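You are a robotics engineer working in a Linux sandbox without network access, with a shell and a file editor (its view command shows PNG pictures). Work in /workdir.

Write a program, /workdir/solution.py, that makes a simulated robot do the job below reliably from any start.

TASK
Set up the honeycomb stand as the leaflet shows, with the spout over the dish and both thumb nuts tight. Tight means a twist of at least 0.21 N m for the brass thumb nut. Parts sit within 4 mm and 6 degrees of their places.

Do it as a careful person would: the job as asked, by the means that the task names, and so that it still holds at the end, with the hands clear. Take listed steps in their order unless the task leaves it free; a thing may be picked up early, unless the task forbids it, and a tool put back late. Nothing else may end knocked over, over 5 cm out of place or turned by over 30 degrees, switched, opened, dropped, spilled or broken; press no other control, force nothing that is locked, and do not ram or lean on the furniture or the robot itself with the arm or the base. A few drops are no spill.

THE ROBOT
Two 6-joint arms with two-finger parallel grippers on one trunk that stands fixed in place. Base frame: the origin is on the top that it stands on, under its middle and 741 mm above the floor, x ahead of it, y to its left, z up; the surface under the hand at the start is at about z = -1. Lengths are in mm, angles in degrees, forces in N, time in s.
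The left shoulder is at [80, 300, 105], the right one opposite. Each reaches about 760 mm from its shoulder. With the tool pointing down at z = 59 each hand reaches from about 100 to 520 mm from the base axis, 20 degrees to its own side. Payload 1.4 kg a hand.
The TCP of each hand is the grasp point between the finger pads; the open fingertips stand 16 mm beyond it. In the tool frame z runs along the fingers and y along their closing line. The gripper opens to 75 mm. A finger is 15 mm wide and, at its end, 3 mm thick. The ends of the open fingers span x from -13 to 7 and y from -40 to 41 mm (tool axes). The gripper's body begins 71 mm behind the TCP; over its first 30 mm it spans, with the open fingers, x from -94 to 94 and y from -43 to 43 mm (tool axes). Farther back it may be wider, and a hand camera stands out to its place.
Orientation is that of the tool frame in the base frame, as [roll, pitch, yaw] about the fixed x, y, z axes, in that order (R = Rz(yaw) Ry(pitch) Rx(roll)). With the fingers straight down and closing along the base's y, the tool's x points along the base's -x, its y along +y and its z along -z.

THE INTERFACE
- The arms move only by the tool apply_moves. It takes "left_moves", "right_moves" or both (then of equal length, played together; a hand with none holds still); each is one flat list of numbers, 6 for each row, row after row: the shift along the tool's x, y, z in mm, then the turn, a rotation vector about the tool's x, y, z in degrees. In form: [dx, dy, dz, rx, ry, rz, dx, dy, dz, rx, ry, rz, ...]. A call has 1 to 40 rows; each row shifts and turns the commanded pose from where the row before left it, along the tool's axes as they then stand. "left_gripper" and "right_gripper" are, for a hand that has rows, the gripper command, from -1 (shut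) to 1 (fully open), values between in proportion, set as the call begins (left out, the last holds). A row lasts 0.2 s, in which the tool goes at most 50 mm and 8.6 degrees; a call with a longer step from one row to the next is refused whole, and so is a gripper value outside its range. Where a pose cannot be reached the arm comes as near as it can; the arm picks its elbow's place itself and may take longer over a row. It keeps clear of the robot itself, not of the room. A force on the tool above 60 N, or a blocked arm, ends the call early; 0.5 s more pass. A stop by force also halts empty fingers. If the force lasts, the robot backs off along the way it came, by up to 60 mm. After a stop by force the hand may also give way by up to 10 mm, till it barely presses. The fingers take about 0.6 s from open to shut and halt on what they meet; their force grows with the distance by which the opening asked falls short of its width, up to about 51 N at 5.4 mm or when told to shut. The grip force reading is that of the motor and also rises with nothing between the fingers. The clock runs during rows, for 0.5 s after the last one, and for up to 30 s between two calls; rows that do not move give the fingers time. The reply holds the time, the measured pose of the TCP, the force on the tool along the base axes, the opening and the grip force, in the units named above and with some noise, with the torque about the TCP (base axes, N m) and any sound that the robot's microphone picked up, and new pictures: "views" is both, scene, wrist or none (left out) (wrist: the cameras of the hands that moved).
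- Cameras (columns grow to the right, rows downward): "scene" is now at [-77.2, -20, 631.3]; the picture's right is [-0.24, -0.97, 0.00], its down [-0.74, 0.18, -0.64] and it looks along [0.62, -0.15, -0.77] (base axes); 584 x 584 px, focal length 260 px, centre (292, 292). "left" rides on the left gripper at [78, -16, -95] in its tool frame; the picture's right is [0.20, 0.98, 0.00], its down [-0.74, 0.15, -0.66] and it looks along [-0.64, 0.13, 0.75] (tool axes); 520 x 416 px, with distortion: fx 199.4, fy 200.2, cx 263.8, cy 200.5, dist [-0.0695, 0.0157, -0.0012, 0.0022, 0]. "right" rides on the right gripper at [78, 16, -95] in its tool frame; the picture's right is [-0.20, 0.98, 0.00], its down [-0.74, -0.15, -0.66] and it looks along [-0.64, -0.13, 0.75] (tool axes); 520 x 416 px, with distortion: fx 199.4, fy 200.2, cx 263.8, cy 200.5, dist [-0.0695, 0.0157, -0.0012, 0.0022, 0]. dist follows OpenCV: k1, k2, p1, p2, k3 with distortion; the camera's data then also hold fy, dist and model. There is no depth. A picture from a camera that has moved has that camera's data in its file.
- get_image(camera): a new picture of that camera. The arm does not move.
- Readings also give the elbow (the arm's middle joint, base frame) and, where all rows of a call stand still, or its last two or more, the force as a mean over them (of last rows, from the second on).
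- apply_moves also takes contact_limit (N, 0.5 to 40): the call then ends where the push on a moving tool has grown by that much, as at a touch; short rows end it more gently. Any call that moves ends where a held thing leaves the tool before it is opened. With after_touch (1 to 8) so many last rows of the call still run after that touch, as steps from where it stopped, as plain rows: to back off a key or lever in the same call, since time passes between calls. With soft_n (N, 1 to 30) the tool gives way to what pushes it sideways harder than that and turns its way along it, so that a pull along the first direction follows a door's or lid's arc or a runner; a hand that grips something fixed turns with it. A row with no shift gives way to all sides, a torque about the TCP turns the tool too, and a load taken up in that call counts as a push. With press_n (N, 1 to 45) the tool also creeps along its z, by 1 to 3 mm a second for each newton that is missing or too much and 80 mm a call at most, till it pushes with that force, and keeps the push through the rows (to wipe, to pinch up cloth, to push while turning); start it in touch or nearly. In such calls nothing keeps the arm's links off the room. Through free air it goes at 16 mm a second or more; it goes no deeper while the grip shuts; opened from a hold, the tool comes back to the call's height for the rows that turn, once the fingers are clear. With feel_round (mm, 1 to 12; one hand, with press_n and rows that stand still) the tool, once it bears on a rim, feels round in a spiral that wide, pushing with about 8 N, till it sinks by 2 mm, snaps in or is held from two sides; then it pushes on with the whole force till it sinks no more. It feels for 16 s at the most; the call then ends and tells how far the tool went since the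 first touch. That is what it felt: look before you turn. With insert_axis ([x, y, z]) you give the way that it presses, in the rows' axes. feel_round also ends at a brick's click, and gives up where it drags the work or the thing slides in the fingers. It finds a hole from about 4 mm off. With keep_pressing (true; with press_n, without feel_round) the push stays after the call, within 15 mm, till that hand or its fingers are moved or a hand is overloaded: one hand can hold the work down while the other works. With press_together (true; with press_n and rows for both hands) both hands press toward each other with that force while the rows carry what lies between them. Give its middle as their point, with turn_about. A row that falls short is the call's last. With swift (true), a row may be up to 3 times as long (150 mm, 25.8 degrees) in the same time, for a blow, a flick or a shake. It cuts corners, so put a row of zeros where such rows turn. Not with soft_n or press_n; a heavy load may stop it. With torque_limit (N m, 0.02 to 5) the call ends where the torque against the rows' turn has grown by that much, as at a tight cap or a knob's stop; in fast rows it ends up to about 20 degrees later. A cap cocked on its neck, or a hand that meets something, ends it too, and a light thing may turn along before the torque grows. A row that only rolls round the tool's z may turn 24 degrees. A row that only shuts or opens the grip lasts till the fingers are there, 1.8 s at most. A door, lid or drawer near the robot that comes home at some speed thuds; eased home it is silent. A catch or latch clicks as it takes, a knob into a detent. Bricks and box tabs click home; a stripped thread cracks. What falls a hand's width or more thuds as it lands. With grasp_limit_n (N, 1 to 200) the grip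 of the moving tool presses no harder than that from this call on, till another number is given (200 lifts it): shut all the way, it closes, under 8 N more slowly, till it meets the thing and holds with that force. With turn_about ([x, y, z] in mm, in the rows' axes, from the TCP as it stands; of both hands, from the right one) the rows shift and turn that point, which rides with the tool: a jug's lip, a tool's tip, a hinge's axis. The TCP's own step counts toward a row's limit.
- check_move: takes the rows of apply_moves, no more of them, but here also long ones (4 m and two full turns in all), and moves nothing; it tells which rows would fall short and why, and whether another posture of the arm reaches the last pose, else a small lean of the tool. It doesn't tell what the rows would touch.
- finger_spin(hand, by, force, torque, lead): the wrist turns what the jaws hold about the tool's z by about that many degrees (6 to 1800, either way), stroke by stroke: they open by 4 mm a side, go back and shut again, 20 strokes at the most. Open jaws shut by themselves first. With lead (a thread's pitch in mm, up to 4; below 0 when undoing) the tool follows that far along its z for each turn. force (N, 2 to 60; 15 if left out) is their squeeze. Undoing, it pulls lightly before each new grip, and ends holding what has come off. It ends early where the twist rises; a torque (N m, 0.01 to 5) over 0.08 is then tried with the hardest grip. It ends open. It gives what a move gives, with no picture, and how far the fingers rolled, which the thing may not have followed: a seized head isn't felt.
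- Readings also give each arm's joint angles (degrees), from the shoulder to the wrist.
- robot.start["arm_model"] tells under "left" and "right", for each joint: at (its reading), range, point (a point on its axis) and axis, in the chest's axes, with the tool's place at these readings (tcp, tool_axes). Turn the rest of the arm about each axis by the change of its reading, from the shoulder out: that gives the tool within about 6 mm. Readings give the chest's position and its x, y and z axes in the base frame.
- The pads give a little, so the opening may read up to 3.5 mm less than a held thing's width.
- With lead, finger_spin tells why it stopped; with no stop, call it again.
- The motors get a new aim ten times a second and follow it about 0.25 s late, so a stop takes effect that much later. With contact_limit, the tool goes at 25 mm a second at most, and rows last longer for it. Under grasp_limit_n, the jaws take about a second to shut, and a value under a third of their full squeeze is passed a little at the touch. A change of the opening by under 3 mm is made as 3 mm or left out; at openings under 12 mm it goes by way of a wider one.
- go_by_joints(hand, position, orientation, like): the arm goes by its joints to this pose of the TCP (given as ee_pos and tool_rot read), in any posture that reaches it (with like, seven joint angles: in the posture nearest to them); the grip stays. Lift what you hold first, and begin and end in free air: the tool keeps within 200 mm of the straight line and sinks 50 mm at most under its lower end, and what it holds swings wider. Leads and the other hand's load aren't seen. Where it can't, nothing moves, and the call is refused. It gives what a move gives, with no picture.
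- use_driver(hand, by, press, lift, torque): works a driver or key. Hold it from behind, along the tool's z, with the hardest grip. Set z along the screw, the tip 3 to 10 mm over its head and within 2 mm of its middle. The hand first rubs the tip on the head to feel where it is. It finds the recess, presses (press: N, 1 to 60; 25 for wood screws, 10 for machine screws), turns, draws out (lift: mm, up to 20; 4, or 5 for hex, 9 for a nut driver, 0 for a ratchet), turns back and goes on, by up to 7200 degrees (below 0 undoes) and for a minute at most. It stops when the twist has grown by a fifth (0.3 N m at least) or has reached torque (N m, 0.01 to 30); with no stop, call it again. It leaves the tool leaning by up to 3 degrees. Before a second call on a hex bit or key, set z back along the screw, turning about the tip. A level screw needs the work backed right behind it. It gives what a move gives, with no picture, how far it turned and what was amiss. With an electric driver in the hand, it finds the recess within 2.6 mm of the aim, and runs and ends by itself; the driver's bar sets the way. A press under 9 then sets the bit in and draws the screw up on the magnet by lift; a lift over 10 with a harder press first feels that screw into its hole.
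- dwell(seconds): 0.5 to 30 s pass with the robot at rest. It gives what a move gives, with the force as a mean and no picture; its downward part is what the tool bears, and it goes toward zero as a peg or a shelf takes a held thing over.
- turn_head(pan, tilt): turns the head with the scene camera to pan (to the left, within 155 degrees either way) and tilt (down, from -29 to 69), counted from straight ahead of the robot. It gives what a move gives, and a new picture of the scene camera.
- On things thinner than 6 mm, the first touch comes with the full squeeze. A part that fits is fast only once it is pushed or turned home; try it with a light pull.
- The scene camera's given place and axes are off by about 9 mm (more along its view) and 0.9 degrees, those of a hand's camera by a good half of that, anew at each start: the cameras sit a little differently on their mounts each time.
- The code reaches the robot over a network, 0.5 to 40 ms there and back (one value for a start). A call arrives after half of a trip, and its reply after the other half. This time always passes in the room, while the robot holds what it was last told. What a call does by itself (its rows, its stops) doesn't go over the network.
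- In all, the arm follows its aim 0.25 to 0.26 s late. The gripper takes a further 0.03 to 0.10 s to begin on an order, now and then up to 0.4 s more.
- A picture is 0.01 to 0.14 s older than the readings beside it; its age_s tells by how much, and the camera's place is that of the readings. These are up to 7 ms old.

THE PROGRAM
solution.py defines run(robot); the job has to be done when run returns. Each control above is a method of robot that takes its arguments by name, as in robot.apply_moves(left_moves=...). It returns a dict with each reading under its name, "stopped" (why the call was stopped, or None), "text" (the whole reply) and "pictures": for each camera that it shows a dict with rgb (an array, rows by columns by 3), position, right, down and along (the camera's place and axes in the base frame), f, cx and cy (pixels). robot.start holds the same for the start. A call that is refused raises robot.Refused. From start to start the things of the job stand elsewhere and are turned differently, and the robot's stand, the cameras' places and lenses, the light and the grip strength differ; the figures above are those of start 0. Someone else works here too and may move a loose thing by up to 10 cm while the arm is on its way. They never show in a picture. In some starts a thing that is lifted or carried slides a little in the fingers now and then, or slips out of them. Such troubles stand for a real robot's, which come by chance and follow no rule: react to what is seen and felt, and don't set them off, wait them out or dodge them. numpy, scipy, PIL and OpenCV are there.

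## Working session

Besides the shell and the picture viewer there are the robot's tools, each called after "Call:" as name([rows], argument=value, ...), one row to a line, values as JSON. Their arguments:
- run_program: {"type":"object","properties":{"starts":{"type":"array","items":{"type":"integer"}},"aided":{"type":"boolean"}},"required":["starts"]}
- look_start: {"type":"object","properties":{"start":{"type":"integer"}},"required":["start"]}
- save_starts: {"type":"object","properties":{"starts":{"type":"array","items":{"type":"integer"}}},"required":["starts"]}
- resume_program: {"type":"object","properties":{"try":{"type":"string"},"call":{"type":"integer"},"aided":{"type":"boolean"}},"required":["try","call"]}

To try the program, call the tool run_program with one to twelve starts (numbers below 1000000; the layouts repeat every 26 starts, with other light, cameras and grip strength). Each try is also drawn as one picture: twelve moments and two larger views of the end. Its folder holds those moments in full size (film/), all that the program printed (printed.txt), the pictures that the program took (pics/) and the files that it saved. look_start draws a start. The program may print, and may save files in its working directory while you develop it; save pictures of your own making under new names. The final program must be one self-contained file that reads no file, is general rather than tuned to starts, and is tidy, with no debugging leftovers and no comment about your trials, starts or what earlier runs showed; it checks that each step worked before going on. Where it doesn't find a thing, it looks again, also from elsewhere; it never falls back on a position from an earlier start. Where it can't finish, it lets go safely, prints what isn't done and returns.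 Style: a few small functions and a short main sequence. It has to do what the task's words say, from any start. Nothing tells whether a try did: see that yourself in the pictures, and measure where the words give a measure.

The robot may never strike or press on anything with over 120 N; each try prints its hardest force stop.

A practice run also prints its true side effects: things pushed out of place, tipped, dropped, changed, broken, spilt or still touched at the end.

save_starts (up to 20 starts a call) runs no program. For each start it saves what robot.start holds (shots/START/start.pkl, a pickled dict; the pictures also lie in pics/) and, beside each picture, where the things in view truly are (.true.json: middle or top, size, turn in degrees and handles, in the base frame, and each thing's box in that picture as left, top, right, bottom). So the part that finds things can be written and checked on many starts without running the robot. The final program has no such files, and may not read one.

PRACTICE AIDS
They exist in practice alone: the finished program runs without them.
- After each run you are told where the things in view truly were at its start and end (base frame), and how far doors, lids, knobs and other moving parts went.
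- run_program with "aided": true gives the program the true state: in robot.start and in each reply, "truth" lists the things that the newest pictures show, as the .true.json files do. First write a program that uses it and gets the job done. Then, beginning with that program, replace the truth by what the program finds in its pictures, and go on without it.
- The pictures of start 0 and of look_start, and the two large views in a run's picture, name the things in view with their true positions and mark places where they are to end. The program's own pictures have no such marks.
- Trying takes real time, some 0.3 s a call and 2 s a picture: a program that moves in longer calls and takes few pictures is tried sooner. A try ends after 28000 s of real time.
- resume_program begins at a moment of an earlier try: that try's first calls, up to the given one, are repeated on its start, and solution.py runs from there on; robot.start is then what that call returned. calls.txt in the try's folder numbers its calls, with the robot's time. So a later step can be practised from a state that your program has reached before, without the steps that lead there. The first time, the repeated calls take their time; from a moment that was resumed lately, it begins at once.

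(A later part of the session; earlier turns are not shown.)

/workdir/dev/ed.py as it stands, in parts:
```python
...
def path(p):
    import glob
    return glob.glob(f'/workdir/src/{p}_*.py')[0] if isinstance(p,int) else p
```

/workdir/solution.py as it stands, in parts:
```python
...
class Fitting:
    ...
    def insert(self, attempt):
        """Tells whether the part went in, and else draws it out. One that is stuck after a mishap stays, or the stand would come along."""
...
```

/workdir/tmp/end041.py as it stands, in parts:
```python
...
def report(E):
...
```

```bash
cd /workdir && cat > tmp/end062.py <<'E'
import sys; sys.path.insert(0,'tmp')
from end041 import report
E={440:[(473,82,11,-145),(580,123,108,-145),(400,-6,108,35),(449,116,38,0),(478,75,80,-144),(490,59,141,36),(491,58,199,35),(583,125,213,0),(397,-8,213,0)],
441:[(267,146,11,175),(155,126,107,-5),(374,107,107,174),(271,188,38,0),(266,138,79,175),(264,117,140,175),(264,117,198,-5),(378,107,212,0),(151,127,212,0)],
443:[(355,-239,12,-85),(374,-127,109,-86),(392,-346,109,94),(314,-241,40,0),(362,-238,81,-85),(383,-236,142,-85),(383,-235,200,95),(374,-123,214,0),(393,-350,214,0)],
444:[(263,58,9,-91),(295,167,105,-92),(290,-53,105,88),(222,60,36,0),(271,57,78,-91),(292,57,139,89),(292,58,197,-91),(295,170,211,0),(289,-57,211,0)],
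445:[(307,-211,13,-100),(355,-108,109,-100),(317,-324,109,79),(266,-204,40,0),(315,-212,81,-100),(336,-216,143,-100),(336,-215,200,80),(356,-104,214,0),(316,-328,214,0)],
446:[(310,244,12,168),(412,194,109,167),(196,238,109,-12),(318,284,40,0),(307,236,81,169),(303,217,142,169),(303,216,200,169),(192,239,214,0),(416,193,214,0)],
447:[(319,-240,15,13),(205,-236,112,12),(420,-187,112,-167),None,(317,-232,84,13),(312,-211,145,-167),(313,-211,203,13),(202,-237,217,0),(424,-186,217,0)],
448:[(367,262,8,-97),(382,149,104,83),(410,367,104,-98),(327,268,35,0),(376,261,77,-97),(396,258,138,-98),(396,257,196,-98),(381,145,210,0),(410,371,210,0)],
450:[(294,35,8,10),(181,44,104,9),(396,83,104,-170),(300,-6,35,0),(292,43,77,11),(289,63,138,10),(289,62,196,-170),(400,84,210,0),(177,43,210,0)],
453:[(385,-27,8,87),(350,-135,105,86),(363,84,105,-94),None,(377,-26,77,87),(356,-26,138,-94),(356,-26,196,87),(363,87,210,0),(350,-138,210,0)],
458:[(395,205,17,-78),(401,318,113,-79),(446,104,113,101),(355,195,44,0),(403,206,85,-78),(424,211,146,102),(423,211,205,-77),(400,322,219,0),(447,100,218,0)],
463:[(291,-58,12,9),(395,-12,109,-172),(178,-46,109,8),(298,-97,39,0),(289,-49,81,9),(286,-28,142,-171),(288,-29,200,9),(399,-12,214,0),(174,-46,214,0)]}
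report(E)
E
python tmp/end062.py | tail -12; grep -n "def report" -A22 tmp/end041.py | cut -c1-220
python - <<'E'
import glob,cv2,numpy as np
rows=[]
for s in (447,453):
    f=sorted(glob.glob(f'/workdir/runs/062_start{s}/pics/*.png'),key=lambda p:int(p.split('/')[-1].split('_')[0]))[-4:]
    print([x.split('/')[-1] for x in f])
    rows.append(np.hstack([cv2.resize(cv2.imread(x),(450,360)) for x in f]))
cv2.imwrite('/workdir/tmp/v.png',np.vstack(rows))
E
cmp solution.py runs/062_start440/solution.py && echo same
```

```text
440 post 1.7/0 post 1.2/0 dish 0.6 gutter 0.6/1 frame 0.8/1 bar 1.4/0 nut 1.4 nut 1.1
441 post 1.2/0 post 1.1/-1 dish 0.6 gutter 1.0/0 frame 1.1/0 bar 1.1/0 nut 1.0 nut 1.0
443 post 0.3/-1 post 1.5/-1 dish 1.9 gutter 1.0/0 frame 1.0/0 bar 1.7/0 nut 0.1 nut 0.8
444 post 1.6/-1 post 1.1/-1 dish 1.7 gutter 0.9/0 frame 0.5/0 bar 0.5/0 nut 1.8 nut 1.1
445 post 1.1/0 post 1.2/-1 dish 0.7 gutter 1.1/0 frame 0.4/0 bar 1.5/0 nut 1.2 nut 1.1
446 post 1.3/-1 post 0.6/0 dish 1.4 gutter 1.3/1 frame 1.7/1 bar 1.0/1 nut 0.6 nut 1.2
447 post 0.6/-1 post 0.3/0 dish hidden gutter 0.3/0 frame 0.9/0 bar 0.9/0 nut 0.7 nut 0.5
448 post 1.1/0 post 1.4/-1 dish 2.0 gutter 1.1/0 frame 0.5/-1 bar 1.5/-1 nut 0.9 nut 0.7
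450 post 1.2/-1 post 1.7/0 dish 1.4 gutter 0.6/1 frame 0.6/0 bar 1.6/0 nut 1.4 nut 0.8
453 post 0.4/-1 post 1.3/-1 dish hidden gutter 0.6/0 frame 0.5/-1 bar 0.5/0 nut 1.7 nut 1.3
458 post 1.3/-1 post 1.2/-1 dish 1.7 gutter 1.2/0 frame 1.2/0 bar 0.4/1 nut 0.6 nut 1.1
463 post 0.2/-1 post 0.6/-1 dish 2.6 gutter 1.3/0 frame 1.4/0 bar 1.6/0 nut 0.5 nut 1.2
16:def report(E):
17-  for s,(b,*ps) in E.items():
18-    a=np.radians(b[3]); R=np.array([[np.cos(a),np.sin(a),0],[-np.sin(a),np.cos(a),0],[0,0,1]]); out=[]
19-    for n,w,p in zip(N,W,ps):
20-        if p is None: out.append(n+' hidden'); continue
21-        d=R@(np.array(p[:3])-b[:3]); e=np.linalg.norm(np.r_[abs(d[0]),d[1:]]-w)
22-        y=p[3]-b[3]-(180*(d[0]>0) if n=='post' else 0); per=180 if n in('frame','bar') else 360
23-        out.append(f'{n} {e:.1f}'+('' if n in('dish','nut') else f'/{(y+per/2)%per-per/2:.0f}'))
24-    print(s,' '.join(out))
25-if __name__=='__main__': report(E)
['815_right.png', '816_scene.png', '817_left.png', '817_right.png']
['777_left.png', '779_left.png', '922_right.png', '922_left.png']
same
```

View /workdir/tmp/v.png

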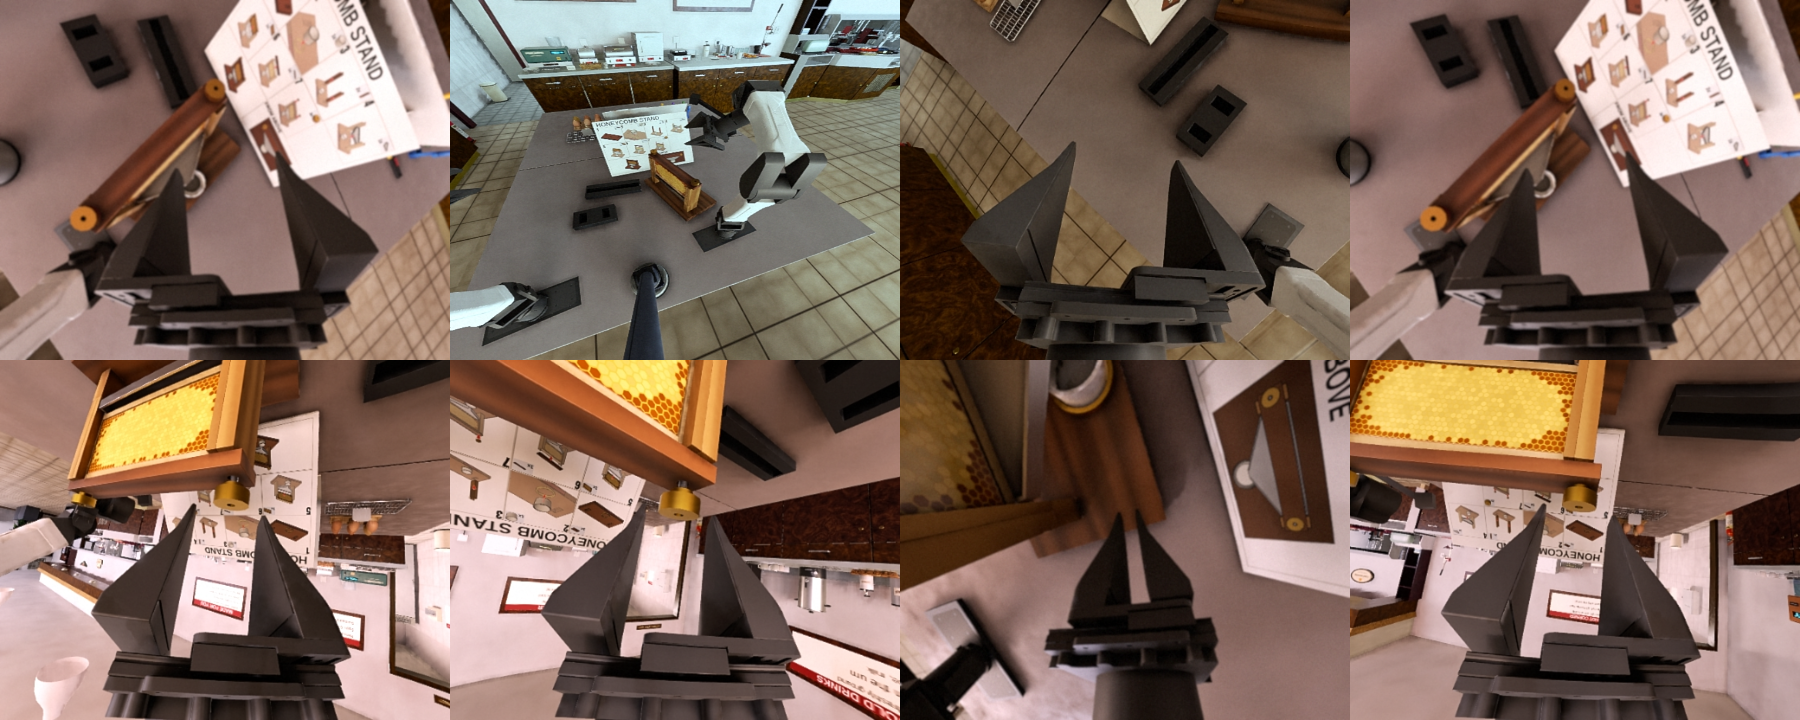

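View /workdir/runs/062_start463/film.png

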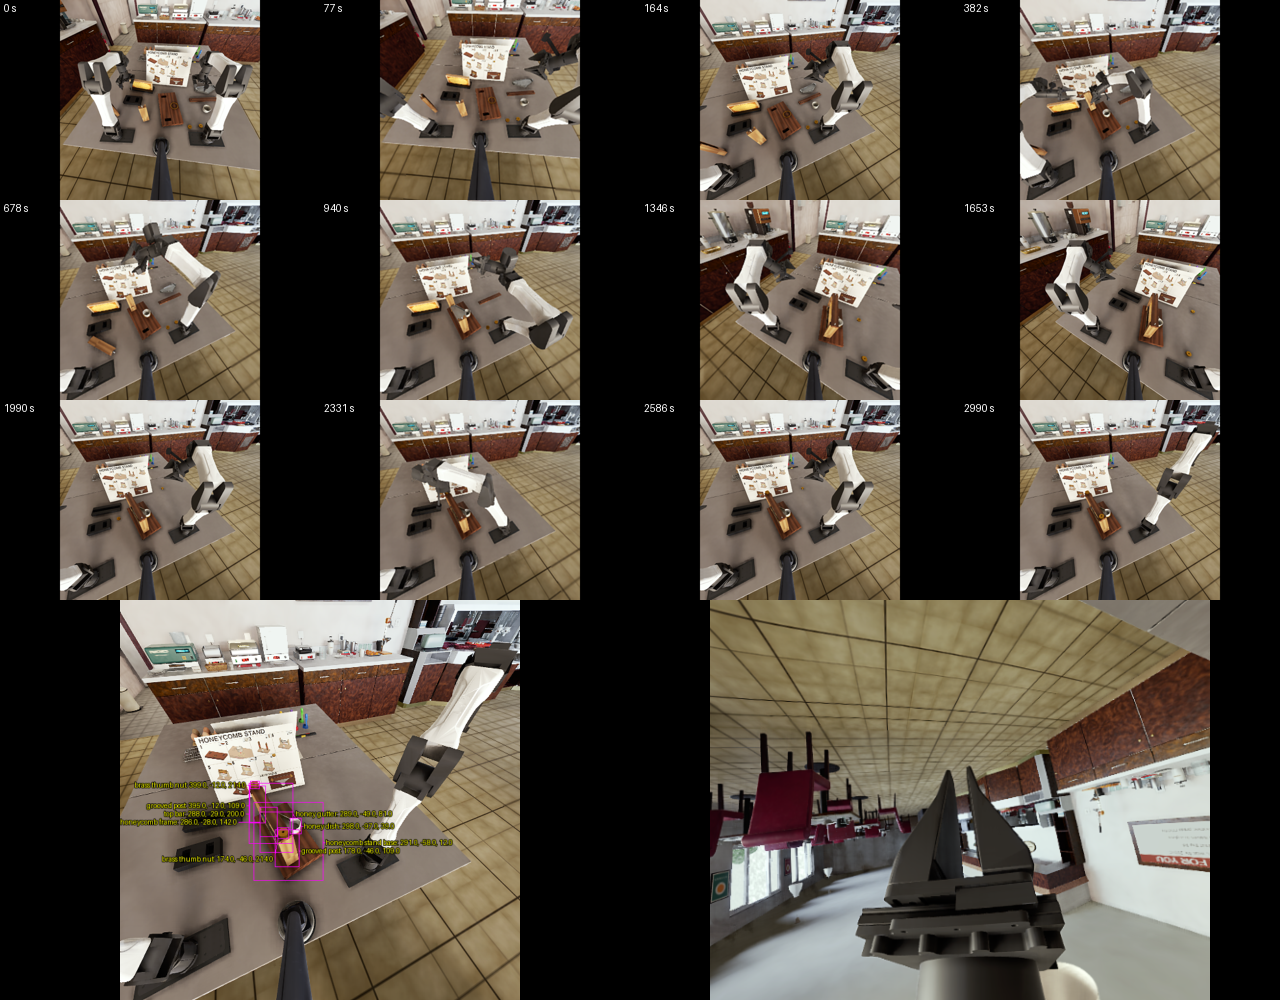

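```bash
cd /workdir && head -30 solution.py; grep -n "print(" solution.py; grep -n "#" solution.py | cut -c1-170; grep -nic "truth\|pickle\|imwrite\|debug" solution.py; cmp solution.py bak/final_17.py && echo final
```

```text
"""Sets up the honeycomb stand: dish, posts, gutter, comb frame, top bar and thumb nuts.

The robot calibrates its arms and cameras on what it sees, finds the parts by their edges, plans
grasps and paths on box models, and steers each part home with both hand cameras.
Lengths are in mm, angles in degrees. Poses are 4 x 4 matrices in a frame with the table at z = 0.
"""
import contextlib
import copy
import functools
import itertools

import cv2
import numpy as np
from scipy import fft
from scipy.ndimage import gaussian_filter
from scipy.spatial.distance import cdist
from scipy.spatial.transform import Rotation

cv2.setNumThreads(1)
RNG = np.random.default_rng(0)
X, Y, Z = np.eye(3)


class Trouble(Exception):
    """A step did not work."""


class NoWay(Trouble):
    """No move was found, and none was made."""

1519:            print(f"Not done: there is nowhere to put down the {arm.load.shape.name}")
1530:            print(f"{part.shape.name}: {trouble}")
1771:            print(f"thumb nut: tight at {borne:.2f} N m")
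1907:        print(f"Not done ({trouble}):", ", ".join(place.shape.name for place in left) if left else "all of it")
37:# ---------------------------------------------------------------- poses
103:# ---------------------------------------------------------------- kinematics
112:GIVE = np.array([0, 0.06, 0.07, 0.25, 0.9, 0.8])  # degrees per N m that the motors don't see
206:# ---------------------------------------------------------------- the parts
326:CLARITY = {POST: 0.48, FRAME: 0.48, BAR: 0.46, GUTTER: 0.36, BASE: 0.33, DISH: 0.32, NUT: 0.3}  # the share of its edges that shows
374:# ---------------------------------------------------------------- the arms
379:LEVERS = np.array([8, 8, 7, 4.5, 3.5, 2.5])  # about how many mm the hand moves per degree of each joint
380:STIFFNESS = np.radians([80, 80, 80, 10, 10, 10]) * 1000  # N mm per degree
381:GRAIN = np.repeat((0.1, 0.01), 3)  # the robot rounds its rows to this
382:EMPTY = 0.8  # a narrower grip holds nothing
548:# ---------------------------------------------------------------- seeing
552:SHADE = np.float32(1 / 64)  # the unit in which smoothed pictures are kept
790:PERCH = shifted(Z, 28)  # a thing that was dropped may lie on the base or on a holder
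906:# ---------------------------------------------------------------- the room
1037:# ---------------------------------------------------------------- planning
1133:        self.grace = 1.5 if kind == "start" else 0.5  # what was planned for a later grip must still pass when it is due
1274:# ---------------------------------------------------------------- handling
1536:# ---------------------------------------------------------------- assembling
1539:CATCH, THREAD = 30, 2160  # a nut's turn till it has caught, and till it is down on the bar; the pitch is 1 mm
1540:TIGHT, FIRM = 0.26, 0.42  # N m: the 0.21 asked plus the reading's noise, and the twist aimed at
1541:PRESS = 6  # N, to hold the stand down
0
final
```

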